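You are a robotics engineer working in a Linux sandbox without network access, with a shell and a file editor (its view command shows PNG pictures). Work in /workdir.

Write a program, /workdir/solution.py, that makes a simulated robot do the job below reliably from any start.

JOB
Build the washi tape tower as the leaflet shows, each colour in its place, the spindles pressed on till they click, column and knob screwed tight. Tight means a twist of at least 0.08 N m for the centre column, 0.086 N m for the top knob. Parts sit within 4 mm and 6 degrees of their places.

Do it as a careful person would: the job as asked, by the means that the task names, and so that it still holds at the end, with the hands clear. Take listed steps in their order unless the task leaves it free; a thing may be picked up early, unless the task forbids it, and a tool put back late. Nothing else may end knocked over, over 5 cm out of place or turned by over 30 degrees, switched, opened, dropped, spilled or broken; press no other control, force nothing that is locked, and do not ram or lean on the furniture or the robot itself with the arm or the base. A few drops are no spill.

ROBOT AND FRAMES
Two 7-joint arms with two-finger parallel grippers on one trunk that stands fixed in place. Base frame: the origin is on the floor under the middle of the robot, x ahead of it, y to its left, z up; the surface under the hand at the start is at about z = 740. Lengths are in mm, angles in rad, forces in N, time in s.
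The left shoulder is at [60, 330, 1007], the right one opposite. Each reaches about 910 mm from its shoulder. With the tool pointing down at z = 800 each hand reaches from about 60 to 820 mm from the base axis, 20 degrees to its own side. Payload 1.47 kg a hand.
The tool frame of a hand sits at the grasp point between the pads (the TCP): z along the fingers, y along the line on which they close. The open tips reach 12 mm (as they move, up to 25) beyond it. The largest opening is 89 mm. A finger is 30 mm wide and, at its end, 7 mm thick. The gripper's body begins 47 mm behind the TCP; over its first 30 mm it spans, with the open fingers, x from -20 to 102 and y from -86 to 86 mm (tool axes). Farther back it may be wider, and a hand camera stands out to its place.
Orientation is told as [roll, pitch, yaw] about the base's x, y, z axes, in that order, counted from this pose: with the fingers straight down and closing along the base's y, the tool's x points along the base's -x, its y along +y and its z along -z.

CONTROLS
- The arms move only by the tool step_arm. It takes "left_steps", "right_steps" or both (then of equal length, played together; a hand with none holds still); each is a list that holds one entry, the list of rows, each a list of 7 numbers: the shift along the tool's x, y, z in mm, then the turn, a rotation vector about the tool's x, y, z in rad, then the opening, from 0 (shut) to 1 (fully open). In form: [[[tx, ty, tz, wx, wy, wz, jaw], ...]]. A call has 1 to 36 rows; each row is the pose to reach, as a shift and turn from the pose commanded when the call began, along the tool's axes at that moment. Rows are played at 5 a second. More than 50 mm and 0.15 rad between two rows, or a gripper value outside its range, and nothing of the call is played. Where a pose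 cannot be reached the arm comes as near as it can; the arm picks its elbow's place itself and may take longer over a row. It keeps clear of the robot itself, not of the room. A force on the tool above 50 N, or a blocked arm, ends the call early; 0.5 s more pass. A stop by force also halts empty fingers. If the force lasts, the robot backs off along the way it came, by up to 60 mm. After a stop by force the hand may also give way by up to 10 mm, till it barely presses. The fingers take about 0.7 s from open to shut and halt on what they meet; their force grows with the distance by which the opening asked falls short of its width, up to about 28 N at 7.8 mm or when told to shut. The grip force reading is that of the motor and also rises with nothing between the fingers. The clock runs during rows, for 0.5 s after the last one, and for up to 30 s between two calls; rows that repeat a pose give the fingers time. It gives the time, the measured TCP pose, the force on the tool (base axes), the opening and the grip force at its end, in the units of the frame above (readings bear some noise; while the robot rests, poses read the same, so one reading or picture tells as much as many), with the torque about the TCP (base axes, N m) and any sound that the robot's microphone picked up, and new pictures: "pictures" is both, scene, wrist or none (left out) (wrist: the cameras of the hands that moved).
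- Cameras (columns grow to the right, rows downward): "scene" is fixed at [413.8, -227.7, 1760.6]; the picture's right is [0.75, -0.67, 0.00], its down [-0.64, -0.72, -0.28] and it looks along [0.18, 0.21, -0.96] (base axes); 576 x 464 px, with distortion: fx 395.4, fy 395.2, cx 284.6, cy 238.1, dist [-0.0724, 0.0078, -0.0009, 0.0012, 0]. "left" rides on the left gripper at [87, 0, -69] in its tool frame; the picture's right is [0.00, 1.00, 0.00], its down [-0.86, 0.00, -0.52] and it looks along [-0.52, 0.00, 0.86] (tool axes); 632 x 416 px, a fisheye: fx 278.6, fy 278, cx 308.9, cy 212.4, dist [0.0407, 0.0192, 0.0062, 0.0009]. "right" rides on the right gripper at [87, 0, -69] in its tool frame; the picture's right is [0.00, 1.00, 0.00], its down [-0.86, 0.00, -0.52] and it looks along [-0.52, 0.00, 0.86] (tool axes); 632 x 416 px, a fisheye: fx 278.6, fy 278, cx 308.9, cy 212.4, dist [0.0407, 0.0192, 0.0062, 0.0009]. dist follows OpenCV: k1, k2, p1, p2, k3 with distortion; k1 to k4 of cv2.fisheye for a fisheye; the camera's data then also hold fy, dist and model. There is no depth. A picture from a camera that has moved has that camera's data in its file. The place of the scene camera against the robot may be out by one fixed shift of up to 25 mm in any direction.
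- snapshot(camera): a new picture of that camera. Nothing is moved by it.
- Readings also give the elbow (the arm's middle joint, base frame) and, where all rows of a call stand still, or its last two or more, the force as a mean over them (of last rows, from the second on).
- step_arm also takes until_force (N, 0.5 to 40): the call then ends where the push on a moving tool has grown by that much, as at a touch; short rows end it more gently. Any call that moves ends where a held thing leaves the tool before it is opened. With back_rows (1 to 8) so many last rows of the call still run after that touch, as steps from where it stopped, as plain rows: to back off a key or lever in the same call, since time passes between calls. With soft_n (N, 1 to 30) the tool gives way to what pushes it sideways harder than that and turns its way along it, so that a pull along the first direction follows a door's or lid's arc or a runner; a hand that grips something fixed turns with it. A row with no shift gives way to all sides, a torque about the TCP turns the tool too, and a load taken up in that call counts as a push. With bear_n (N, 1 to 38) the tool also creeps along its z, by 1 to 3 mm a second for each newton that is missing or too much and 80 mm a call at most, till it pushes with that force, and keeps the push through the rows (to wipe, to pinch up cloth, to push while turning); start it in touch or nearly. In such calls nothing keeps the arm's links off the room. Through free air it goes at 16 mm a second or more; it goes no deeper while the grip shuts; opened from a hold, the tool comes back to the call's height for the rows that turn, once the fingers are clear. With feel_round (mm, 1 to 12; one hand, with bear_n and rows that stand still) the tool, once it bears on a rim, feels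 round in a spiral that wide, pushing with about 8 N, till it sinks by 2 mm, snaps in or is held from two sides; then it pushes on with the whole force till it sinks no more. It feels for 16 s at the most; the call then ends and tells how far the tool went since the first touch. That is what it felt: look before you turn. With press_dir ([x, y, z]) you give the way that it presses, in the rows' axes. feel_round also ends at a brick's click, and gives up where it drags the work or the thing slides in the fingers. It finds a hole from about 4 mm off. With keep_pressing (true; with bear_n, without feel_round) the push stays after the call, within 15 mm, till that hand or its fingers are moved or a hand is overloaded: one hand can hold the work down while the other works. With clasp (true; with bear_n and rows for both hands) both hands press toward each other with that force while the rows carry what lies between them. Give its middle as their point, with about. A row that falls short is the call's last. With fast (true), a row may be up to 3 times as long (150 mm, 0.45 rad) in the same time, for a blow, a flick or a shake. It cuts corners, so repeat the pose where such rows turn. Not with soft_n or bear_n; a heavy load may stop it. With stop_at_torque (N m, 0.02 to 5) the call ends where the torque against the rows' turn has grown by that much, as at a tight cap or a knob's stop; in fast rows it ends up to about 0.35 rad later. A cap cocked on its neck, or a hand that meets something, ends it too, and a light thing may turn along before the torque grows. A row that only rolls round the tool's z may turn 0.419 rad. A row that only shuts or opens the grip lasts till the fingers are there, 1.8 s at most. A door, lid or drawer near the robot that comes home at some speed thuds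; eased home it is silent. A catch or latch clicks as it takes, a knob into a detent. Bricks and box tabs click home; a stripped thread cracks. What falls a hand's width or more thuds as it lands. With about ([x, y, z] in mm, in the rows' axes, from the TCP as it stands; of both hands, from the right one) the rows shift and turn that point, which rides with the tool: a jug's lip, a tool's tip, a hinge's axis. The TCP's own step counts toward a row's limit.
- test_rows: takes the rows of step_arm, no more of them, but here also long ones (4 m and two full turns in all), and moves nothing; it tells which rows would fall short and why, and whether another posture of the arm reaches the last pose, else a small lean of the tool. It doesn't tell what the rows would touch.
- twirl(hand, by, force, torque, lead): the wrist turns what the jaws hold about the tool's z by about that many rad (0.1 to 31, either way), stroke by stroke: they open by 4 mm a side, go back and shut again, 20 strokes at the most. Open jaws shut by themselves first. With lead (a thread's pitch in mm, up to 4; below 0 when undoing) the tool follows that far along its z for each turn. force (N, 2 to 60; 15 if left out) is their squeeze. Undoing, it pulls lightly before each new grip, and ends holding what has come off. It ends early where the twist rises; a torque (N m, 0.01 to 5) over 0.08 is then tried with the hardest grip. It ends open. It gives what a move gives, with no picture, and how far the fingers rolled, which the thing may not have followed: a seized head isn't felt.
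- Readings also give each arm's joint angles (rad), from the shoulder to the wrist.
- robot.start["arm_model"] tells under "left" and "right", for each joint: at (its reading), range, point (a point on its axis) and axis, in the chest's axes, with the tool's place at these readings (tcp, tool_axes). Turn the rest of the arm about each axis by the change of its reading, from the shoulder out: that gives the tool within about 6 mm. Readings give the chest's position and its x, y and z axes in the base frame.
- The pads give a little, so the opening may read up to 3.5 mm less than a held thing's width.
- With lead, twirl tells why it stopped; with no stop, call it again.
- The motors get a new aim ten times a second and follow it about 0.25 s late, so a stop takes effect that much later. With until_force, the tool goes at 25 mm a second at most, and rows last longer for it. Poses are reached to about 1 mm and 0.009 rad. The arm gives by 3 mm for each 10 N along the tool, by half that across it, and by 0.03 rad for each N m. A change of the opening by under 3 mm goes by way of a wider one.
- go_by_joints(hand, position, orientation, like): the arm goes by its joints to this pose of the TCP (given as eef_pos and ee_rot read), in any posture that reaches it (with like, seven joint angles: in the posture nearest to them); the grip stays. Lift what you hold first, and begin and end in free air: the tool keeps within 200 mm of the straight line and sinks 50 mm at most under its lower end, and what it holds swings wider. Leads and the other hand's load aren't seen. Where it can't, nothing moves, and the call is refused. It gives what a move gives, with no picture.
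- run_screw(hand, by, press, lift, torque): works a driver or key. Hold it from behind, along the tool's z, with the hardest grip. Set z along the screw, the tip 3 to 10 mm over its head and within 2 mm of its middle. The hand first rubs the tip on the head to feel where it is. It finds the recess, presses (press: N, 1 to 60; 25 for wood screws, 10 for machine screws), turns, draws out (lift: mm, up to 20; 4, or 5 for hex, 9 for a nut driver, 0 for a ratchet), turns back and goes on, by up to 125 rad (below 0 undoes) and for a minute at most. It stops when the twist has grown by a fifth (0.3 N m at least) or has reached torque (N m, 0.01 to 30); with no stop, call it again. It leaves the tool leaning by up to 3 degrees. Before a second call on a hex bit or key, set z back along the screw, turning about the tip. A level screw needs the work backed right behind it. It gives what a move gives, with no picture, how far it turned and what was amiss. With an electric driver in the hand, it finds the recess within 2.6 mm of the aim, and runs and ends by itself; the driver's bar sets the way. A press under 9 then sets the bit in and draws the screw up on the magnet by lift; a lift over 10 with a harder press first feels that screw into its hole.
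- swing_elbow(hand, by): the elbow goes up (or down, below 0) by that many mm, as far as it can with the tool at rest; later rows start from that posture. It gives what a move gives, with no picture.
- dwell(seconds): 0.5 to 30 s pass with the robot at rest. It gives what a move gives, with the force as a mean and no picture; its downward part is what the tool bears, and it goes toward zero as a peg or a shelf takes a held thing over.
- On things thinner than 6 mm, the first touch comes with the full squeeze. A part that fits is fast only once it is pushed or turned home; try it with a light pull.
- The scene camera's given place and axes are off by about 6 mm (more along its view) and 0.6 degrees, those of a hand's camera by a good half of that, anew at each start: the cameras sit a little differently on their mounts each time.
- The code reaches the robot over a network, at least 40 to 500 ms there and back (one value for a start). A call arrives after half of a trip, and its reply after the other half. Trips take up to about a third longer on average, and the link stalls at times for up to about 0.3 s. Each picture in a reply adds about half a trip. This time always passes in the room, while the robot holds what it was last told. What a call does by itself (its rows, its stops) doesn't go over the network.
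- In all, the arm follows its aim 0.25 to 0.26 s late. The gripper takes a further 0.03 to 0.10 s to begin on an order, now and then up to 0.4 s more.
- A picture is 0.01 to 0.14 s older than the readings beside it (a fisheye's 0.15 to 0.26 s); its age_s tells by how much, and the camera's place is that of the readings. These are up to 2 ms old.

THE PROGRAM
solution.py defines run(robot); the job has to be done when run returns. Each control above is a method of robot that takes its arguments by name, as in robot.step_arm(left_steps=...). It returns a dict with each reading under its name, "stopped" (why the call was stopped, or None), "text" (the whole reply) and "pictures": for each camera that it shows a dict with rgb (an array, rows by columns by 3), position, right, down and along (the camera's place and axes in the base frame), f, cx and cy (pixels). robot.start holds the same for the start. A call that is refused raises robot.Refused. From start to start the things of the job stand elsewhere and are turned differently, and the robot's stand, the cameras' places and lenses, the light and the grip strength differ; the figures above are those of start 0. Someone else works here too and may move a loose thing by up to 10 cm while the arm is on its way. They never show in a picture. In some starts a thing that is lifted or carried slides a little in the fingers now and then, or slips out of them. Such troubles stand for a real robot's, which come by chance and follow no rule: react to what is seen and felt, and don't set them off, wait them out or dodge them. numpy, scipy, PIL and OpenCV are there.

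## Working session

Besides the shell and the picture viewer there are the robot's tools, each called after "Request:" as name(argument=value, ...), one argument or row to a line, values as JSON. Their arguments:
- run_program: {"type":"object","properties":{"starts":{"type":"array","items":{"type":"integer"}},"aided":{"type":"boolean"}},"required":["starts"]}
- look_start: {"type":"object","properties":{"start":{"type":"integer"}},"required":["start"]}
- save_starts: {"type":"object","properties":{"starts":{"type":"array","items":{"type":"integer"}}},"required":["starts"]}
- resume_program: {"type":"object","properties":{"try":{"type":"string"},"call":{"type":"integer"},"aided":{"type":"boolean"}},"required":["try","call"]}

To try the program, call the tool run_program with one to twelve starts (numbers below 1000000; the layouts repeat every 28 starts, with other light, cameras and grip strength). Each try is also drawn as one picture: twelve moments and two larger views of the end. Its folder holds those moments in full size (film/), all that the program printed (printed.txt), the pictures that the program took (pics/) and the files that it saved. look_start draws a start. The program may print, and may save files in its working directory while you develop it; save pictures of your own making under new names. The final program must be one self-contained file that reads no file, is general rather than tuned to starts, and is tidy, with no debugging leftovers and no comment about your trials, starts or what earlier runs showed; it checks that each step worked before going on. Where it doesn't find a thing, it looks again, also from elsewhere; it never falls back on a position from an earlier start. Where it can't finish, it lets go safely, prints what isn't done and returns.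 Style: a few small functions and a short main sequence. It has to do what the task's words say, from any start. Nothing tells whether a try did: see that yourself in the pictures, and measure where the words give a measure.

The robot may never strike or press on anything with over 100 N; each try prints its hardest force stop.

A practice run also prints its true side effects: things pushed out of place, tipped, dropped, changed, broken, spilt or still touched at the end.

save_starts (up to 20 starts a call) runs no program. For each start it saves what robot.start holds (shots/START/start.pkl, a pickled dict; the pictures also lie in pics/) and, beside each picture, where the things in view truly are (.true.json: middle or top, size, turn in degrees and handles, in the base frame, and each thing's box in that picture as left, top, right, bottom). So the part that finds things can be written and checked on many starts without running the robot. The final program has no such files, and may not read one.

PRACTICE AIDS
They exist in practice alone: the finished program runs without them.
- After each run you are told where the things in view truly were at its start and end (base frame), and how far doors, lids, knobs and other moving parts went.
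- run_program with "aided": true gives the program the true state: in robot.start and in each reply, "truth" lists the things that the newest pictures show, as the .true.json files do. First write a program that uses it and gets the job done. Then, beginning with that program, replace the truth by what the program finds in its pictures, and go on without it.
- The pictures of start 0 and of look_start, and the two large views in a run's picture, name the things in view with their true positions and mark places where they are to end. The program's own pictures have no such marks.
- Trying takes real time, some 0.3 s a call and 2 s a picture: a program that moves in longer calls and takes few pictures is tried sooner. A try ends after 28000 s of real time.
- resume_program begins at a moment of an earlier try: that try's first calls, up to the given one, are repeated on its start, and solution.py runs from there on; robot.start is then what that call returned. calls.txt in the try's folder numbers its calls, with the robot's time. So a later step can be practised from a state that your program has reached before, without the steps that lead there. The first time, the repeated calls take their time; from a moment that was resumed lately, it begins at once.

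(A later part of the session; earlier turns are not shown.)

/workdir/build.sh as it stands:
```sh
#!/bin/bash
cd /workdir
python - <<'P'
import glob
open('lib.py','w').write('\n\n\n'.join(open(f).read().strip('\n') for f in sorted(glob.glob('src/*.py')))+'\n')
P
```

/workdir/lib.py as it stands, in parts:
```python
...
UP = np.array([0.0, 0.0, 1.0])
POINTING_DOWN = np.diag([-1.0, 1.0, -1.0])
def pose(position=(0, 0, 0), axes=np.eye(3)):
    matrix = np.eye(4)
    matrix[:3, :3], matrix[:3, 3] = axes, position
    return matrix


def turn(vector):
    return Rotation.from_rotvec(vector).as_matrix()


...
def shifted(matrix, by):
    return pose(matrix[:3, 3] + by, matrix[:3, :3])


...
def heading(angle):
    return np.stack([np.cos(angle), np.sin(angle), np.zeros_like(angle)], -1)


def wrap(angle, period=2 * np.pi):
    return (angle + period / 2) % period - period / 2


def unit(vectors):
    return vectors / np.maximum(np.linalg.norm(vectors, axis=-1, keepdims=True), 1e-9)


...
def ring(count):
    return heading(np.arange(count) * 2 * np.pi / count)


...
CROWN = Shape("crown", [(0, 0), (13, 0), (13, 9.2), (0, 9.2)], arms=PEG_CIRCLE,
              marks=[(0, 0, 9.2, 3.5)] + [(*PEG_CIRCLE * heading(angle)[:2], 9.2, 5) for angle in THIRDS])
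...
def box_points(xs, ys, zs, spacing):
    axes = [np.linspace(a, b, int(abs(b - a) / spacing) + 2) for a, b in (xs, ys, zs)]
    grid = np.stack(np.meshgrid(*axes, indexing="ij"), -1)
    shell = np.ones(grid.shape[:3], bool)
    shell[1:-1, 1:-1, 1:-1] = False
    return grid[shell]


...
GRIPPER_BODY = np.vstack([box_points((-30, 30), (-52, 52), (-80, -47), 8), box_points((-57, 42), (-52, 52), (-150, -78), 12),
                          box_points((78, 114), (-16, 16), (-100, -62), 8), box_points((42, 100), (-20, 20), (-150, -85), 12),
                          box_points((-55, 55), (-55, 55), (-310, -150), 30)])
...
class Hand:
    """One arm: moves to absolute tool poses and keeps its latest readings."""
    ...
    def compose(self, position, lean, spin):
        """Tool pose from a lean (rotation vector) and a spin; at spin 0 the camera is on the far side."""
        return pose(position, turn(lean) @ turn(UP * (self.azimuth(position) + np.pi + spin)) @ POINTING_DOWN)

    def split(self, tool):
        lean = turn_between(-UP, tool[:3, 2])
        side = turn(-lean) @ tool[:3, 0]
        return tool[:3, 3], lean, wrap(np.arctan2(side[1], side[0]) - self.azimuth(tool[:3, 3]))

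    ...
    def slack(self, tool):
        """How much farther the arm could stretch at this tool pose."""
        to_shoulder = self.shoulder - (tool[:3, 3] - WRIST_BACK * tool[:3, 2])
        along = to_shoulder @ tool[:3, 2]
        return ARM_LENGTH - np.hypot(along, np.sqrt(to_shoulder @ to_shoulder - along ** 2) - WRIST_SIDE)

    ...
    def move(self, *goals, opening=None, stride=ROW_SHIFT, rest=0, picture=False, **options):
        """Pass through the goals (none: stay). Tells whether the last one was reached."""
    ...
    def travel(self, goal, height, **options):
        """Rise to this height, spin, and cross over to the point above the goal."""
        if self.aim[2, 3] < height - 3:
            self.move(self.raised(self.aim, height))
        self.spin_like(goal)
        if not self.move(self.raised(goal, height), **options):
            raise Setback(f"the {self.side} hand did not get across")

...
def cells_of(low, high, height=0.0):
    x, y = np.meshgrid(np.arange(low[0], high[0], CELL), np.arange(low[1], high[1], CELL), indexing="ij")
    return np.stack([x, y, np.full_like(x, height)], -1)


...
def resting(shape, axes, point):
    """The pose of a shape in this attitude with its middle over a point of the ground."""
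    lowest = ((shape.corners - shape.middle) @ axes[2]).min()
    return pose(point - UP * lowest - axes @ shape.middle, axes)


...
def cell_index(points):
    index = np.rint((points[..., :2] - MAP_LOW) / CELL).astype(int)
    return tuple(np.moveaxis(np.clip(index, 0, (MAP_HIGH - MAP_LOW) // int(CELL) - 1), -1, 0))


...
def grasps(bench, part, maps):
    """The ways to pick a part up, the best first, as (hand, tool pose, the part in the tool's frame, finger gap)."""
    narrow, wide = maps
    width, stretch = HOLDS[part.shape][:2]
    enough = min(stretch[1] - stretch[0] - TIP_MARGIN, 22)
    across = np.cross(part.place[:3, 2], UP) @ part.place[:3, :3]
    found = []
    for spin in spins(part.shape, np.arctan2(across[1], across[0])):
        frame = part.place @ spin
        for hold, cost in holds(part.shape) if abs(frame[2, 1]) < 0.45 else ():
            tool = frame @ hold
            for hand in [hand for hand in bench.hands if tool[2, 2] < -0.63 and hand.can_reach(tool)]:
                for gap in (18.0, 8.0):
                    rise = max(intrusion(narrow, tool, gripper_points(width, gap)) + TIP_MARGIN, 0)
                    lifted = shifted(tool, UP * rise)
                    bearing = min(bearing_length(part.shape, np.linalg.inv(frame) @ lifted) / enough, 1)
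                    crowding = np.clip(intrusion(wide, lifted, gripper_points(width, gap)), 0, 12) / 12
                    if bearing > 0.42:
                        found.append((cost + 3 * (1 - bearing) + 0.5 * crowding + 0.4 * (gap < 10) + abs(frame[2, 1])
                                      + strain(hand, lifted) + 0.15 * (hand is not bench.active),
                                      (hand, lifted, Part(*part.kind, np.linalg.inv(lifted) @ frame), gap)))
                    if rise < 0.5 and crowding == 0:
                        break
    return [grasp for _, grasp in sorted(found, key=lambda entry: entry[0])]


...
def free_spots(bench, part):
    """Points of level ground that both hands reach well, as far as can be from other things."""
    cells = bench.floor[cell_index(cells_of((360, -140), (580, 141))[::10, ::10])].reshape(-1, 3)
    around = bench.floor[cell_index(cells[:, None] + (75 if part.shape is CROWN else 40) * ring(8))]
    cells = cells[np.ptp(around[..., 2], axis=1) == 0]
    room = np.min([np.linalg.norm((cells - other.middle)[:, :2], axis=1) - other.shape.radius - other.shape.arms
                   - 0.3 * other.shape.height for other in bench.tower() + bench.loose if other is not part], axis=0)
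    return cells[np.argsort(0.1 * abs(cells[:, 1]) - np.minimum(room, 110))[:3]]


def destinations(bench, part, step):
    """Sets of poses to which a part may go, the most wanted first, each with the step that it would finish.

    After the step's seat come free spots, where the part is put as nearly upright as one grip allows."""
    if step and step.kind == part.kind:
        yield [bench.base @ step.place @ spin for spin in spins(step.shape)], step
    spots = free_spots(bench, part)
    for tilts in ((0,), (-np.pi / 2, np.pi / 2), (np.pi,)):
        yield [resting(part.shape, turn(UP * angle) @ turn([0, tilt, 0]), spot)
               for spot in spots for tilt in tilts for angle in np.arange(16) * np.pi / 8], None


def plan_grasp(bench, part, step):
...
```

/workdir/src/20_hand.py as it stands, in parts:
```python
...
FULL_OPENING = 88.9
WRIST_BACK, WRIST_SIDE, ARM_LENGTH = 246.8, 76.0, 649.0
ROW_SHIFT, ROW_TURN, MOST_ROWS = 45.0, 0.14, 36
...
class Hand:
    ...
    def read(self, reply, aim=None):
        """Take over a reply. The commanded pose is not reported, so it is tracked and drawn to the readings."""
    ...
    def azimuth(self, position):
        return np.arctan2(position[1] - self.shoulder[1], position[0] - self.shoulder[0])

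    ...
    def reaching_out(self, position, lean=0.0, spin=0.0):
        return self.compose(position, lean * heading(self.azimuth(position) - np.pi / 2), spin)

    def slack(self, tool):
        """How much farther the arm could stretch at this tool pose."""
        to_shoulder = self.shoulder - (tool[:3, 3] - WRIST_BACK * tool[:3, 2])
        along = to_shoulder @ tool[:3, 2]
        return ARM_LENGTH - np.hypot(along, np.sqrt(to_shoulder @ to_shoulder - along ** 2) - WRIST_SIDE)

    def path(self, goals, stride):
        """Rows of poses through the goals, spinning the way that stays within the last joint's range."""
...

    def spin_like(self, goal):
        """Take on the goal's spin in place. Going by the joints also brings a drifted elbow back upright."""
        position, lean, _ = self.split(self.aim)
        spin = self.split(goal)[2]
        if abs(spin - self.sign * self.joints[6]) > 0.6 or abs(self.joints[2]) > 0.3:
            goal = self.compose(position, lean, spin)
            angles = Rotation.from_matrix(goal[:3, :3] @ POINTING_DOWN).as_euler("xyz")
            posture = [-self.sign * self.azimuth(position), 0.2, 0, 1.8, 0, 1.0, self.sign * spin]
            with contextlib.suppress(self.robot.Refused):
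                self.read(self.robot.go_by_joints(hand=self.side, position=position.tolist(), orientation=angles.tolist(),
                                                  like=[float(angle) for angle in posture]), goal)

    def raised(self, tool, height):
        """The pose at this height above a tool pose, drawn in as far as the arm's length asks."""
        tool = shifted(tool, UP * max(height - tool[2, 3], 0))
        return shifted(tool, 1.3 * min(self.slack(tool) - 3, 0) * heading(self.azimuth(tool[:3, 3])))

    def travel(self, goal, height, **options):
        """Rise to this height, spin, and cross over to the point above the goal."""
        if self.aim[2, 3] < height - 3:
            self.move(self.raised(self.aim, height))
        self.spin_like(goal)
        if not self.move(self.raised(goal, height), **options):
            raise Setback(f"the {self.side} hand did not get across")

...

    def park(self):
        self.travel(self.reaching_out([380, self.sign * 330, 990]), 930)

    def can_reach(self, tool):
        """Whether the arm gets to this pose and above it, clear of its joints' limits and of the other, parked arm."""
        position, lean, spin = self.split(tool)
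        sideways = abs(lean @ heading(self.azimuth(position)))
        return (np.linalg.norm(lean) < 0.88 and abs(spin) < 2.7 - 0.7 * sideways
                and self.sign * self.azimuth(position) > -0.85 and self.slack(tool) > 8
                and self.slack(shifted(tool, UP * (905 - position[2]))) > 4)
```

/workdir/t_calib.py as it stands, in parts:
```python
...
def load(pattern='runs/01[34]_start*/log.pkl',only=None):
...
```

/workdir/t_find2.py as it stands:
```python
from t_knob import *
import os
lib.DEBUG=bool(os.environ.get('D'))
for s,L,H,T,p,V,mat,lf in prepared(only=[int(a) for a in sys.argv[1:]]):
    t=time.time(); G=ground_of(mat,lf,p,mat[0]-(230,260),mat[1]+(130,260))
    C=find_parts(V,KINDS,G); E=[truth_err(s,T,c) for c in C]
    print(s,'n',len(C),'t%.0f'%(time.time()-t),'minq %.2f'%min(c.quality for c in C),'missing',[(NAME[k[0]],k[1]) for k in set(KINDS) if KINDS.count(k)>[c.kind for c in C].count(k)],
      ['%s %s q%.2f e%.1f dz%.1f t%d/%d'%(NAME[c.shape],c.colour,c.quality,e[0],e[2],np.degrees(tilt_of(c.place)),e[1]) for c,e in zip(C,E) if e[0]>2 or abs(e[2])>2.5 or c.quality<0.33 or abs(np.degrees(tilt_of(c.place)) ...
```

```bash
cd /workdir
for r in 010 011 012; do echo == $r; tail -25 runs/${r}_start0/solution.py | cut -c1-170; cut -c1-200 runs/${r}_start0/printed.txt | head -24; done; python - <<'E'
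import pickle,numpy as np
for n,c,p,q in pickle.load(open('view/loose5.pkl','rb')): print(n,c,p[:3,3].round(),p[:3,2].round(2))
print(pickle.load(open('view/ground5.pkl','rb')))
E
```

```text
== 010
    def go(s,p=None,R=None,w=None,step=45,astep=0.14,hold=0,pics='none',tag=None,**kw):
        d=np.zeros(3) if p is None else s.R.T@(np.array(p,float)-s.p)
        r=np.zeros(3) if R is None else Rot.from_matrix(s.R.T@R).as_rotvec()
        if w is not None: s.jaw=min(1,w/88.9)
        n=int(max(1,np.ceil(np.linalg.norm(d)/step),np.ceil(np.linalg.norm(r)/astep)))
        rows=[[*(d*k/n),*(r*k/n),s.jaw] for k in range(1,n+1)]
        rows+= [rows[-1]]*hold
        rows=[[float(x) for x in r] for r in rows]
        return s.take(s.r.step_arm(**{s.side+'_steps':[rows]},pictures=pics,**kw),tag)
    def up(s,dz,**kw): return s.go(s.p+[0,0,dz],**kw)
    def at(s,p,R=None,tol=0.5,**kw):
        p=np.array(p,float); s.go(p,R,**kw)
        for i in range(3):
            if np.linalg.norm((s.p-p)[:2])<tol: break
            s.go(s.p+0.7*(p-s.p))
def sh(o,side='right'):
    ex=[l[:60] for l in o['text'].split('\n') if not l.startswith(('left_','right_','chest','time_s','stopped in')) and 'joints allow' not in l]
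    return f"p={o[side+'_eef_pos']} F={o[side+'_force']} w={o[side+'_width']} {'STOP' if o['stopped'] else ''} {ex}"
def run(robot):
    A=Arm(robot,'right')
    for tq in (0.15,0.15,0.2,0.25,0.3,0.4):
        o=A.take(robot.twirl(hand='right',by=15 if tq<0.2 else 1.0,lead=1.0,torque=tq))
        print(tq,o['time_s'],o['right_ee_rot'],sh(o))
        o=robot.snapshot(camera='right')
        print(tru(o,'column'),tru(o,'base'))
0.15 507.9 [-0.011, -0.019, 1.396] p=[626.7, -38.6, 877.9] F=[-0.4, -0.1, -0.1] w=44.0  ['fingers rolled: 14.992', 'strokes: 6']
[([627.0, -39.0, 814.0], -159.0, 0, [773.0, 856.0])] [([627.0, -39.0, 767.0], -95.0, 0, [749.0, 784.0])]
0.15 531.5 [-0.023, -0.01, 2.285] p=[626.2, -38.7, 877.2] F=[-0.5, 0.0, -1.0] w=44.0 STOP ['fingers rolled: 3.002', 'strokes: 3', 'stopped: the twist at the wrist rose to the torque asked for']
[([627.0, -39.0, 814.0], -159.0, 0, [773.0, 856.0])] [([627.0, -39.0, 767.0], -96.0, 0, [749.0, 784.0])]
0.2 542.9 [-0.019, -0.01, 2.162] p=[626.1, -38.4, 877.4] F=[-0.2, 0.2, 0.2] w=44.0 STOP ['fingers rolled: 0.017', 'strokes: 2', 'stopped: the twist at the wrist rose to the torque asked for']
[([627.0, -39.0, 814.0], -159.0, 0, [773.0, 856.0])] [([627.0, -39.0, 767.0], -96.0, 0, [749.0, 784.0])]
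0.25 554.6 [-0.016, -0.01, 2.013] p=[626.2, -38.3, 877.4] F=[-0.1, -0.3, -0.6] w=44.0 STOP ['fingers rolled: 0.035', 'strokes: 2', 'stopped: the twist at the wrist rose to the torque asked for']
[([627.0, -39.0, 814.0], -159.0, 0, [773.0, 856.0])] [([627.0, -39.0, 767.0], -96.0, 0, [749.0, 784.0])]
0.3 566.1 [-0.012, -0.012, 1.869] p=[626.2, -38.0, 877.3] F=[0.0, 0.7, 0.1] w=44.7 STOP ['fingers rolled: 0.035', 'strokes: 2', 'stopped: the twist at the wrist rose to the torque asked for']
[([627.0, -39.0, 814.0], -159.0, 0, [773.0, 856.0])] [([627.0, -39.0, 767.0], -96.0, 0, [749.0, 784.0])]
0.4 577.7 [-0.01, -0.011, 1.662] p=[626.3, -37.5, 877.0] F=[0.3, 0.2, -0.5] w=44.7 STOP ['fingers rolled: 0.017', 'strokes: 2', 'stopped: the twist at the wrist rose to the torque asked for']
[([627.0, -39.0, 814.0], -159.0, 0, [773.0, 856.0])] [([627.0, -39.0, 767.0], -96.0, 0, [749.0, 784.0])]
== 011
        rows=[[*(d*k/n),*(r*k/n),s.jaw] for k in range(1,n+1)]
        rows+= [rows[-1]]*hold
        rows=[[float(x) for x in r] for r in rows]
        return s.take(s.r.step_arm(**{s.side+'_steps':[rows]},pictures=pics,**kw),tag)
    def up(s,dz,**kw): return s.go(s.p+[0,0,dz],**kw)
    def at(s,p,R=None,tol=0.5,**kw):
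        p=np.array(p,float); s.go(p,R,**kw)
        for i in range(3):
            if np.linalg.norm((s.p-p)[:2])<tol: break
            s.go(s.p+0.7*(p-s.p))
def sh(o,side='right'):
    ex=[l[:60] for l in o['text'].split('\n') if not l.startswith(('left_','right_','chest','time_s','stopped in')) and 'joints allow' not in l]
    return f"p={o[side+'_eef_pos']} F={o[side+'_force']} w={o[side+'_width']} {'STOP' if o['stopped'] else ''} {ex}"
def run(robot):
    A=Arm(robot,'right'); L=Arm(robot,'left')
    A.go((560,-200,980),ori(-3.14)); A.go(R=ori(-1.57))
    L.go((400,100,1000),ori(0.0,-1.03),w=88.9)
    L.go((590,-20,905),hold=2,pics='wrist')
    L.go((560,-20,880),hold=2,pics='wrist')
    L.go((400,0,1020),hold=2)
    A.go((540,0,930),w=88.9,hold=2); robot.snapshot(camera='left')
    A.go(R=ori(-3.14),hold=2); robot.snapshot(camera='left')
    A.go(w=44,hold=2); robot.snapshot(camera='left')
    o=A.go(w=0,hold=2); robot.snapshot(camera='left')
    print(o['text'])
time_s: 474.9
left_eef_pos: [400.9, -1.3, 1020.7]
left_ee_rot: [-0.007, -1.028, 0.005]
left_force: [0.6, 0.8, -0.1]
left_mean force: [-0.02, -0.1, -0.11]
left_moment: [0.02, 0.01, 0.0]
left_width: 88.7
left_grasp_force: 0.1
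left_joint angles: [-0.009, -0.515, 0.932, 2.496, -0.937, 0.499, -1.408]
left_elbow: [-55.7, 289.0, 1274.4]
right_eef_pos: [539.8, 1.2, 929.7]
right_ee_rot: [-0.003, 0.002, -3.138]
right_force: [0.7, 0.3, 0.0]
right_mean force: [0.06, -0.12, -0.31]
right_moment: [0.03, 0.04, -0.02]
right_width: 0.0
right_grasp_force: 19.6
right_joint angles: [0.717, 0.41, -0.138, 1.614, 0.063, 1.119, 0.56]
right_elbow: [189.7, -225.3, 1255.9]
right joints allow a turn about the tool's z of: [2.618, -3.84]
chest position: [-0.1, -0.1, 1007.0]
chest axes: [[1.0, 0.0, 0.0], [0.0, 1.0, 0.0], [0.0, 0.0, 1.0]]
== 012
        if tag: print(tag,brief(o,s.side))
        return o
    def go(s,p=None,R=None,w=None,step=45,astep=0.14,hold=0,pics='none',tag=None,**kw):
        d=np.zeros(3) if p is None else s.R.T@(np.array(p,float)-s.p)
        r=np.zeros(3) if R is None else Rot.from_matrix(s.R.T@R).as_rotvec()
        if w is not None: s.jaw=min(1,w/88.9)
        n=int(max(1,np.ceil(np.linalg.norm(d)/step),np.ceil(np.linalg.norm(r)/astep)))
        rows=[[*(d*k/n),*(r*k/n),s.jaw] for k in range(1,n+1)]
        rows+= [rows[-1]]*hold
        rows=[[float(x) for x in r] for r in rows]
        return s.take(s.r.step_arm(**{s.side+'_steps':[rows]},pictures=pics,**kw),tag)
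    def up(s,dz,**kw): return s.go(s.p+[0,0,dz],**kw)
    def at(s,p,R=None,tol=0.5,**kw):
        p=np.array(p,float); s.go(p,R,**kw)
        for i in range(3):
            if np.linalg.norm((s.p-p)[:2])<tol: break
            s.go(s.p+0.7*(p-s.p))
def sh(o,side='right'):
    ex=[l[:60] for l in o['text'].split('\n') if not l.startswith(('left_','right_','chest','time_s','stopped in')) and 'joints allow' not in l]
    return f"p={o[side+'_eef_pos']} F={o[side+'_force']} w={o[side+'_width']} {'STOP' if o['stopped'] else ''} {ex}"
def run(robot):
    A=Arm(robot,'right')
    A.go((620,-39,850),ori(-1.57),hold=3)
    for d in [(0,0,0)]+[(0,.3,0)]*8+[(0,-.3,0)]*6+[(.3,0,0)]*6+[(0,0,-5)]*4:
        A.go(A.p+d,hold=1,pics='wrist')
column dark wood [ 364. -262.  740.] [ 0. -0.  1.]
spindle light wood [ 530. -423.  749.] [-0.  0.  1.]
spindle light wood [ 440. -351.  752.] [-1.   -0.04  0.01]
spindle light wood [ 447. -250.  754.] [-0.99  0.12 -0.  ]
knob dark wood [640.  -9. 749.] [ 0. -0.  1.]
roll purple [496.  78. 749.] [ 0. -0.  1.]
roll green [667. 116. 749.] [-0. -0.  1.]
roll red [500. 173. 745.] [0.03 0.26 0.96]
roll pink [423. -58. 740.] [-0. -0.  1.]
roll orange [733. -27. 749.] [-0.  0.  1.]
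roll blue [391.  35. 740.] [ 0. -0.  1.]
roll yellow [ 508. -142.  749.] [-0.  0.  1.]
crown dark wood [ 637. -440.  746.] [-0.05 -0.08  1.  ]
collar brass [517. -45. 749.] [ 0. -0.  1.]
roll white [309.   7. 740.] [-0.  0.  1.]
roll black [821. 200. 740.] [0. 0. 1.]
((array([ 461., -431.]), array([783., 157.])), array([[ 9.96639883e-01,  8.19081362e-02,  0.00000000e+00,
         8.15203425e+02],
       [-8.19081362e-02,  9.96639883e-01,  0.00000000e+00,
        -1.10270480e+02],
       [ 0.00000000e+00,  0.00000000e+00,  1.00000000e+00,
         7.40000000e+02],
       [ 0.00000000e+00,  0.00000000e+00,  0.00000000e+00,
         1.00000000e+00]]))
```

```bash
cd /workdir && cat > exp.py <<'E'


def run(robot):
    h=Hand(robot,'left')
    for deg in (40,45,50,55,60):
        g=h.compose(np.array([300.,330,800]),-np.radians(deg)*np.array([1.,0,0]),0)
        R=turn(np.array([np.radians(deg),0,0]))@turn(UP*(np.pi/2))@POINTING_DOWN
        g=pose([330,330,800],R); print(deg,'cam x axis',R[:,0].round(2),h.split(g)[2],h.slack(g))
        h.travel(g,860); h.move(g)
        h.move(shifted(g,-UP*55),until_force=3,stride=1.5)
        print('   touch z',h.pose[2,3]-740,'F',h.reply['left_force'],'M',h.reply['left_moment'],np.round(h.joints,2),h.reply['stopped'] and 'stop')
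        h.move(g)
E
cat lib.py exp.py > solution.py; python - <<'E'
import json,glob
f=glob.glob('/workdir/shots/0/**/*scene*.true.json',recursive=True)[0]; j=json.load(open(f)); j=j if isinstance(j,list) else j['things']
print([(t['name'][:9],t['centre'][:2]) for t in j if t['centre'][1]>100])
E
```

```text
[('new washi', [602.0, 324.0]), ('new washi', [852.0, 208.0]), ('new washi', [374.0, 214.0]), ('new washi', [723.0, 216.0]), ('new washi', [655.0, 230.0]), ('new washi', [519.0, 319.0]), ('new washi', [626.0, 158.0])]
```

Request:
run_program(
  starts=[0],
  aided=true,
)

```text
start 0: the program ran to its end; ended at 49 s after 29 calls; force stops 0; side effects: none; picture: runs/018_start0/film.png
truly, at the start (base frame, mm): tower base middle [632.0, -39.0, 767.0], turned -90.0 degrees; new washi roll middle [476.0, -11.0, 756.0], turned 125.0 degrees; new washi roll middle [602.0, 324.0, 747.0], turned -80.0 degrees; new washi roll middle [852.0, 208.0, 747.0], turned -13.0 degrees; new washi roll middle [767.0, 18.0, 756.0], turned -138.0 degrees; new washi roll middle [374.0, 214.0, 747.0], turned 173.0 degrees; new washi roll middle [723.0, 216.0, 756.0], turned -168.0 degrees; new washi roll middle [655.0, 230.0, 756.0], turned 111.0 degrees; new washi roll middle [519.0, 319.0, 747.0], turned 178.0 degrees; new washi roll middle [626.0, 158.0, 756.0], turned 138.0 degrees; three-armed crown middle [704.0, -211.0, 753.0], turned 31.0 degrees; brass collar middle [546.0, -278.0, 753.0], turned -79.0 degrees; centre column middle [476.0, -210.0, 790.0], turned -157.0 degrees; tape spindle middle [412.0, -152.0, 774.0], turned 66.0 degrees; tape spindle middle [482.0, -258.0, 782.0], turned 83.0 degrees; tape spindle middle [494.0, 81.0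, 782.0], turned -2.0 degrees
truly, at the end (base frame, mm): tower base middle [632.0, -39.0, 767.0], turned -90.0 degrees; new washi roll middle [476.0, -11.0, 756.0], turned 125.0 degrees; new washi roll middle [602.0, 324.0, 747.0], turned -80.0 degrees; new washi roll middle [852.0, 208.0, 747.0], turned -13.0 degrees; new washi roll middle [767.0, 18.0, 756.0], turned -138.0 degrees; new washi roll middle [374.0, 214.0, 747.0], turned 173.0 degrees; new washi roll middle [723.0, 216.0, 756.0], turned -168.0 degrees; new washi roll middle [655.0, 230.0, 756.0], turned 111.0 degrees; new washi roll middle [519.0, 319.0, 747.0], turned 178.0 degrees; new washi roll middle [626.0, 158.0, 756.0], turned 138.0 degrees; three-armed crown middle [704.0, -211.0, 753.0], turned 31.0 degrees; brass collar middle [546.0, -278.0, 753.0], turned -79.0 degrees; centre column middle [476.0, -210.0, 790.0], turned -157.0 degrees; tape spindle middle [412.0, -152.0, 774.0], turned 66.0 degrees; tape spindle middle [482.0, -258.0, 782.0], turned 83.0 degrees; tape spindle middle [494.0, 81.0, 782.0], turned -2.0 degrees
40 cam x axis [-0.   -0.77 -0.64] -1.571166560024926 407.2863350686615
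   touch z 19.0 F [0.4, -0.1, 1.1] M [-0.03, 0.0, 0.0] [ 0.11  0.1   0.29  2.71 -0.91  0.89 -0.37] stop
45 cam x axis [-0.   -0.71 -0.71] -1.571166560024926 396.97886938656575
   touch z 21.399999999999977 F [-0.3, -0.5, 0.6] M [-0.1, 0.03, 0.01] [ 0.52  0.15 -0.05  2.68 -0.87  0.95 -0.34] stop
50 cam x axis [-0.   -0.64 -0.77] -1.571166560024926 385.99443694208895
   touch z 31.299999999999955 F [-0.5, 0.5, 0.4] M [-0.03, 0.04, -0.02] [ 0.01  0.21  0.51  2.63 -0.94  1.14 -0.26] stop
55 cam x axis [-0.   -0.57 -0.82] -1.571166560024926 374.4581070622875
   touch z 40.299999999999955 F [-0.9, 0.5, 1.2] M [-0.13, 0.01, -0.03] [-0.1   0.27  0.66  2.59 -0.96  1.27 -0.21] stop
60 cam x axis [-0.   -0.5  -0.87] -1.571166560024926 362.48960986091964
   touch z 50.799999999999955 F [-0.9, -0.1, 0.7] M [-0.09, 0.01, 0.0] [-0.09  0.34  0.7   2.54 -0.96  1.41 -0.17] stop
```

```bash
cd /workdir && python - <<'E'
s=open('src/15_shapes.py').read()
s=s.replace("box_points((78, 114), (-16, 16), (-100, -62), 8), box_points((42, 100), (-20, 20), (-150, -85), 12),","box_points((72, 99), (-18, 18), (-100, -66), 8), box_points((42, 116), (-20, 20), (-150, -88), 12),")
open('src/15_shapes.py','w').write(s)
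s=open('src/20_hand.py').read()
i=s.index('    def spin_like'); j=s.index('    def raised')
s=s[:i]+'''    def spin_to(self, spin):
        """Straighten up and spin in place. Going by the joints also brings a drifted elbow back upright."""
        position, lean, now = self.split(self.aim)
        outward = max(lean @ heading(self.azimuth(position) - np.pi / 2), 0)
        if np.linalg.norm(lean) - outward > 0.05:
            self.move(self.reaching_out(position, outward, now))
        goal = self.raised(self.reaching_out(position, outward, spin), 0)
        angles = Rotation.from_matrix(goal[:3, :3] @ POINTING_DOWN).as_euler("xyz")
        posture = np.array([-self.sign * self.azimuth(position), 0.2, 0, 1.8, 0, 1.0, self.sign * spin])
        with contextlib.suppress(self.robot.Refused):
            self.read(self.robot.go_by_joints(hand=self.side, position=goal[:3, 3].tolist(), orientation=angles.tolist(),
                                              like=posture.tolist()), goal)

'''+s[j:]
s=s.replace('''        self.spin_like(goal)
''','''        spin = self.split(goal)[2]
        if abs(spin - self.split(self.aim)[2]) > 0.6 or abs(self.joints[2]) > 0.3:
            self.spin_to(spin)
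''')
i=s.index('    def park')
s=s[:i]+'''    def park(self):
        self.travel(self.reaching_out(PARKING * [1, self.sign, 1]), 930)

    def wrist_at(self, tool):
        """With the elbow up: about how far the wrist bends down at a tool pose, and the last joint's angle."""
        line = tool[:3, 3] - WRIST_BACK * tool[:3, 2] - self.shoulder
        length, hinge = np.linalg.norm(line) - 0.9 * WRIST_SIDE, unit(np.array([-line[1], line[0], 0]))
        droop = FOREARM_DROOP + np.arccos(min((length ** 2 + FOREARM ** 2 - UPPER_ARM ** 2) / (2 * length * FOREARM), 1))
        forearm = turn(droop * hinge) @ unit(line)
        return np.cross(hinge, forearm) @ tool[:3, 2], np.arctan2(forearm @ tool[:3, 1], forearm @ tool[:3, 0])

    def can_reach(self, tool):
        """Whether the arm gets to this pose and above it, clear of its joints' limits and of the other, parked hand."""
        ends = tool[:3, 3] - np.outer([0, WRIST_BACK], tool[:3, 2]) - PARKING * [1, -self.sign, 1]
        if (tool[2, 2] > -0.63 or self.slack(tool) < 8 or self.slack(shifted(tool, UP * (905 - tool[2, 3]))) < 4
                or np.hypot(ends[:, 0], ends[:, 1]).min() < 270):
            return False
        (bend, roll), spin = self.wrist_at(tool), self.split(tool)[2]
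        return bend > 0.15 and abs(spin) < 2.7 and abs(spin + wrap(roll - spin)) < 2.65
'''
s=s.replace("WRIST_BACK, WRIST_SIDE, ARM_LENGTH = 246.8, 76.0, 649.0","UPPER_ARM, FOREARM, FOREARM_DROOP, WRIST_BACK, WRIST_SIDE = 298.0, 351.0, 0.22, 246.8, 76.0\nPARKING = np.array([350.0, 370.0, 990.0])")
s=s.replace("return ARM_LENGTH - np.hypot","return UPPER_ARM + FOREARM - np.hypot")
open('src/20_hand.py','w').write(s)
s=open('src/60_plan.py').read()
s=s.replace("if tool[2, 2] < -0.63 and hand.can_reach(tool)]","if hand.can_reach(tool)]")
s=s.replace('''    cells = bench.floor[cell_index(cells_of((360, -140), (580, 141))[::10, ::10])].reshape(-1, 3)
    around = bench.floor[cell_index(cells[:, None] + (75 if part.shape is CROWN else 40) * ring(8))]
    cells = cells[np.ptp(around[..., 2], axis=1) == 0]
''','''    cells = bench.floor[cell_index(cells_of((360, -160), (680, 161))[::10, ::10])].reshape(-1, 3)
    around = bench.floor[cell_index(cells[:, None] + (75 if part.shape is CROWN else 40) * ring(8))]
    cells = np.array([cell for cell in cells[np.ptp(around[..., 2], axis=1) == 0]
                      if all(hand.can_reach(hand.reaching_out(cell + 40 * UP)) for hand in bench.hands)])
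''')
s=s.replace('''    spots = free_spots(bench, part)
    for tilts in ((0,), (-np.pi / 2, np.pi / 2), (np.pi,)):
        yield [resting(part.shape, turn(UP * angle) @ turn([0, tilt, 0]), spot)
               for spot in spots for tilt in tilts for angle in np.arange(16) * np.pi / 8], None
''','''    spots = free_spots(bench, part)
    for tilts in ((0,), (-np.pi / 2, np.pi / 2), (np.pi,)):
        goals = [resting(part.shape, turn(UP * angle) @ turn([0, tilt, 0]), spot)
                 for spot in spots for tilt in tilts for angle in np.arange(16) * np.pi / 8]
        yield [goal for goal in goals if len(tilts) == 1 or can_be_righted(bench, goal)], None
''')
s=s.replace('''def destinations(''','''def can_be_righted(bench, place):
    """Whether a hand can come at a lying part from half way between above and its top, with the camera below."""
    along, across = -unit(UP + place[:3, 2]), unit(np.cross(UP, place[:3, 2]))
    tool = pose(place[:3, 3] + 20 * UP + 40 * place[:3, 2], np.column_stack([np.cross(-across, along), -across, along]))
    return any(hand.can_reach(tool) and hand.wrist_at(tool)[0] > 0.35 for hand in bench.hands)


def destinations(''')
open('src/60_plan.py','w').write(s)
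E
./build.sh; python - <<'E'
import pickle,sys
sys.path.insert(0,'/workdir')
from lib import *
class R: start=pickle.load(open('/workdir/shots/0/start.pkl','rb'))
h=Hand(R,'left'); Rm=turn(np.array([np.pi/4,0,0]))@turn(UP*(np.pi/2))@POINTING_DOWN
print(h.wrist_at(pose([330,330,761],Rm)), np.sin(.95)*np.cos(.87), h.wrist_at(h.pose), h.joints)
t=np.array([1.,0,0]); along=-unit(UP+t); across=unit(np.cross(UP,t)); print(np.cross(-across,along))
E
(OMP_NUM_THREADS=1 python t_plan.py 1 2 4 5 6 8 > /tmp/a.txt 2>&1 &  OMP_NUM_THREADS=1 python t_plan.py 9 10 12 19 21 23 24 > /tmp/b.txt 2>&1; wait; cat /tmp/a.txt /tmp/b.txt | grep -v "roll.*SEAT")
```

```text
(np.float64(0.48815570724155793), np.float64(-0.16950061494499627)) 0.5245119114248146 (np.float64(0.920896345703643), np.float64(-2.828028043011974)) [0.656, -0.398, -0.288, 2.222, -0.113, 1.306, -2.721]
[ 0.70710678  0.         -0.70710678]
start 1 16 minq 0.34 maxerr [0.9 1.2]
  column       [ 779. -238.  790.] t0 r lam11 bear24.5 gap18.0 tooltilt11 spin-0.1>-0.0 slack48>328 spot [360.   0. 740.] t0 0.7s
  spindle      [ 428. -146.  754.] t90 r lam90 bear24.0 gap18.0 tooltilt15 spin-0.5>-0.1 slack347>272 spot [384.  44. 754.] t90 0.6s
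  spindle      [360.  20. 754.] t90 l lam45 bear23.0 gap18.0 tooltilt45 spin-1.5>-1.6 slack246>245 spot [360.   0. 740.] t0 0.6s
start 2 16 minq 0.37 maxerr [1.2 1.6]
  collar       [ 455. -288.  751.] t32 r lam34 bear6.5 gap18.0 tooltilt2 spin-0.2>-1.2 slack329>32 SEAT 0.5s
start 4 16 minq 0.50 maxerr [0.9 7.1]
  knob         [809. 129. 757.] t122 l lam158 bear9.5 gap18.0 tooltilt35 spin0.3>0.4 slack83>153 spot [400.  -0. 766.] t180 0.6s
  knob         [400.   0. 753.] t180 l lam135 bear7.0 gap18.0 tooltilt45 spin-1.5>-1.9 slack231>285 spot [388.  -5. 755.] t90 2.9s
  knob         [400.   0. 755.] t90 l lam45 bear7.5 gap18.0 tooltilt45 spin1.1>-1.2 slack138>279 spot [400.   0. 740.] t0 0.6s
start 5 16 minq 0.40 maxerr [1.3 1.6]
  spindle      [ 413. -246.  754.] t90 r lam90 bear23.5 gap18.0 tooltilt0 spin-0.4>0.2 slack369>123 spot [584.  44. 763.] t90 0.5s
  spindle      [560.  20. 763.] t90 l lam45 bear22.0 gap18.0 tooltilt45 spin1.4>1.2 slack148>50 spot [580.  60. 749.] t0 0.8s
  spindle      [ 406. -352.  753.] t90 r lam90 bear23.5 gap18.0 tooltilt0 spin0.1>0.2 slack385>122 spot [584.  44. 763.] t90 0.5s
  spindle      [560.  20. 763.] t90 l lam45 bear22.0 gap18.0 tooltilt45 spin1.4>1.2 slack148>50 spot [580.  60. 749.] t0 0.8s
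  spindle      [580.  60. 783.] t0 l lam11 bear21.5 gap18.0 tooltilt11 spin-0.0>-1.0 slack188>17 SEAT 1.5s
start 6 16 minq 0.41 maxerr [0.7 0.9]
  spindle      [ 550. -355.  774.] t0 r lam11 bear21.5 gap18.0 tooltilt11 spin0.1>-0.0 slack283>62 SEAT 1.0s
  knob         [811.  60. 757.] t128 l lam158 bear10.0 gap18.0 tooltilt30 spin0.4>0.4 slack41>154 spot [400.  -0. 766.] t180 0.5s
  knob         [400.   0. 753.] t180 l lam135 bear7.0 gap18.0 tooltilt45 spin-1.5>-1.9 slack231>285 spot [388.  -5. 755.] t90 1.9s
  knob         [400.   0. 755.] t90 l lam45 bear7.5 gap18.0 tooltilt45 spin-2.0>-1.9 slack138>285 spot [400.   0. 740.] t0 0.6s
start 8 16 minq 0.39 maxerr [1.1 2.3]
start 9 16 minq 0.47 maxerr [1.1 1.5]
  column       [ 675. -231.  790.] t0 r lam0 bear24.0 gap18.0 tooltilt0 spin0.1>-0.1 slack100>231 spot [360.  60. 740.] t0 1.1s
  spindle      [ 745. -102.  783.] t0 r lam11 bear21.5 gap18.0 tooltilt11 spin0.1>-1.0 slack52>37 SEAT 0.5s
  spindle      [ 520. -242.  783.] t0 r lam11 bear21.5 gap18.0 tooltilt11 spin0.1>-0.0 slack305>19 SEAT 1.1s
  knob         [ 665. -335.  753.] t180 r lam135 bear6.5 gap18.0 tooltilt45 spin-1.1>1.9 slack170>285 spot [388.   5. 755.] t90 1.6s
  knob         [400.   0. 755.] t90 r lam45 bear7.5 gap18.0 tooltilt45 spin-1.1>1.2 slack138>279 spot [400.   0. 740.] t0 0.7s
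start 10 16 minq 0.49 maxerr [1.4 1.9]
  column       [ 567. -436.  750.] t93 r lam90 bear27.0 gap18.0 tooltilt3 spin-1.4>-1.2 slack204>278 spot [322.  16. 751.] t90 0.7s
  column       [360.   0. 751.] t90 r lam90 bear26.5 gap18.0 tooltilt0 spin-1.2>-1.2 slack278>278 spot [322.  16. 751.] t90 0.9s
  column       [360.   0. 751.] t90 r lam90 bear26.5 gap18.0 tooltilt0 spin-1.2>-1.2 slack278>278 spot [322.  16. 751.] t90 1.0s
  column       [360.   0. 751.] t90 r lam90 bear26.5 gap18.0 tooltilt0 spin-1.2>-1.2 slack278>278 spot [322.  16. 751.] t90 1.1s
  column       [360.   0. 751.] t90 r lam90 bear26.5 gap18.0 tooltilt0 spin-1.2>-1.2 slack278>278 spot [322.  16. 751.] t90 1.0s
  column       [360.   0. 751.] t90 r lam90 bear26.5 gap18.0 tooltilt0 spin-1.2>-1.2 slack278>278 spot [322.  16. 751.] t90 1.0s
  LOOP column
  spindle      [ 473. -147.  754.] t91 r lam90 bear23.5 gap18.0 tooltilt1 spin-0.4>-0.1 slack285>272 spot [384.  44. 754.] t90 0.6s
  spindle      [360.  20. 754.] t90 l lam45 bear23.0 gap18.0 tooltilt45 spin-1.5>-1.6 slack246>245 spot [360.   0. 740.] t0 0.7s
start 12 16 minq 0.40 maxerr [1.1 1.2]
  column       [ 779. -179.  790.] t0 r lam11 bear24.5 gap18.0 tooltilt11 spin-0.0>-0.0 slack39>314 spot [380.   0. 740.] t0 0.7s
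  collar       [694. -49. 754.] t0 r lam11 bear6.5 gap18.0 tooltilt11 spin-0.0>-0.1 slack71>30 SEAT 1.0s
  knob         [ 543. -222.  761.] t1 r lam0 bear13.5 gap18.0 tooltilt1 spin-0.1>0.0 slack226>251 spot [400.   0. 740.] t0 1.5s
start 19 16 minq 0.46 maxerr [0.8 0.9]
  column       [774.  32. 790.] t0 l lam23 bear25.0 gap18.0 tooltilt23 spin-0.1>-0.1 slack44>228 spot [520. -40. 749.] t0 0.5s
  spindle      [ 339. -114.  774.] t0 r lam11 bear21.5 gap18.0 tooltilt11 spin-0.0>-2.1 slack317>25 SEAT 0.6s
  knob         [ 747. -116.  761.] t2 r lam11 bear13.5 gap18.0 tooltilt13 spin-0.3>-0.4 slack59>297 spot [400.   0. 740.] t0 0.9s
start 21 16 minq 0.45 maxerr [0.9 1.1]
  column       [ 834. -211.  750.] t92 r lam112 bear21.5 gap18.0 tooltilt21 spin-0.1>-0.0 slack25>144 spot [491. 131. 760.] t90 0.4s
  column       [520. 160. 760.] t90 l lam45 bear17.0 gap18.0 tooltilt45 spin1.1>1.2 slack123>278 spot [520. 160. 749.] t0 0.7s
  spindle      [ 716. -332.  754.] t90 r lam90 bear24.0 gap18.0 tooltilt0 spin1.6>1.7 slack69>346 spot [336. -76. 754.] t90 0.7s
  spindle      [ 360. -100.  754.] t90 r lam45 bear14.0 gap18.0 tooltilt45 spin-1.4>1.2 slack271>105 spot [520. 160. 749.] t0 0.6s
start 23 16 minq 0.38 maxerr [1.  2.1]
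  spindle      [ 419. -152.  754.] t90 r lam90 bear23.5 gap18.0 tooltilt0 spin-0.4>0.4 slack333>103 spot [533. 131. 763.] t90 0.4s
  spindle      [520. 100. 763.] t90 l lam45 bear23.0 gap18.0 tooltilt45 spin1.7>1.6 slack160>188 spot [520. 120. 749.] t0 0.5s
  knob         [ 793. -111.  755.] t79 r lam101 bear13.5 gap18.0 tooltilt22 spin-0.2>-0.4 slack44>290 spot [388.  -5. 755.] t90 0.4s
  knob         [400.   0. 755.] t90 r lam45 bear7.5 gap18.0 tooltilt45 spin-0.4>1.2 slack49>279 spot [400.   0. 740.] t0 0.8s
start 24 16 minq 0.42 maxerr [0.7 2.2]
  column       [795.  74. 790.] t0 l lam23 bear25.0 gap18.0 tooltilt23 spin-0.1>-0.7 slack40>276 spot [380. -80. 740.] t0 0.7s
  spindle      [660. -61. 780.] t0 l lam11 bear21.5 gap18.0 tooltilt11 spin-0.0>-0.1 slack57>53 SEAT 1.4s
  spindle      [ 613. -151.  783.] t0 l lam11 bear21.5 gap18.0 tooltilt11 spin-0.0>0.9 slack40>68 SEAT 1.4s
  crown        [ 744. -302.  745.] t0 r lam11 bear6.5 gap18.0 tooltilt11 spin0.5>-0.6 slack97>39 SEAT 0.1s
```

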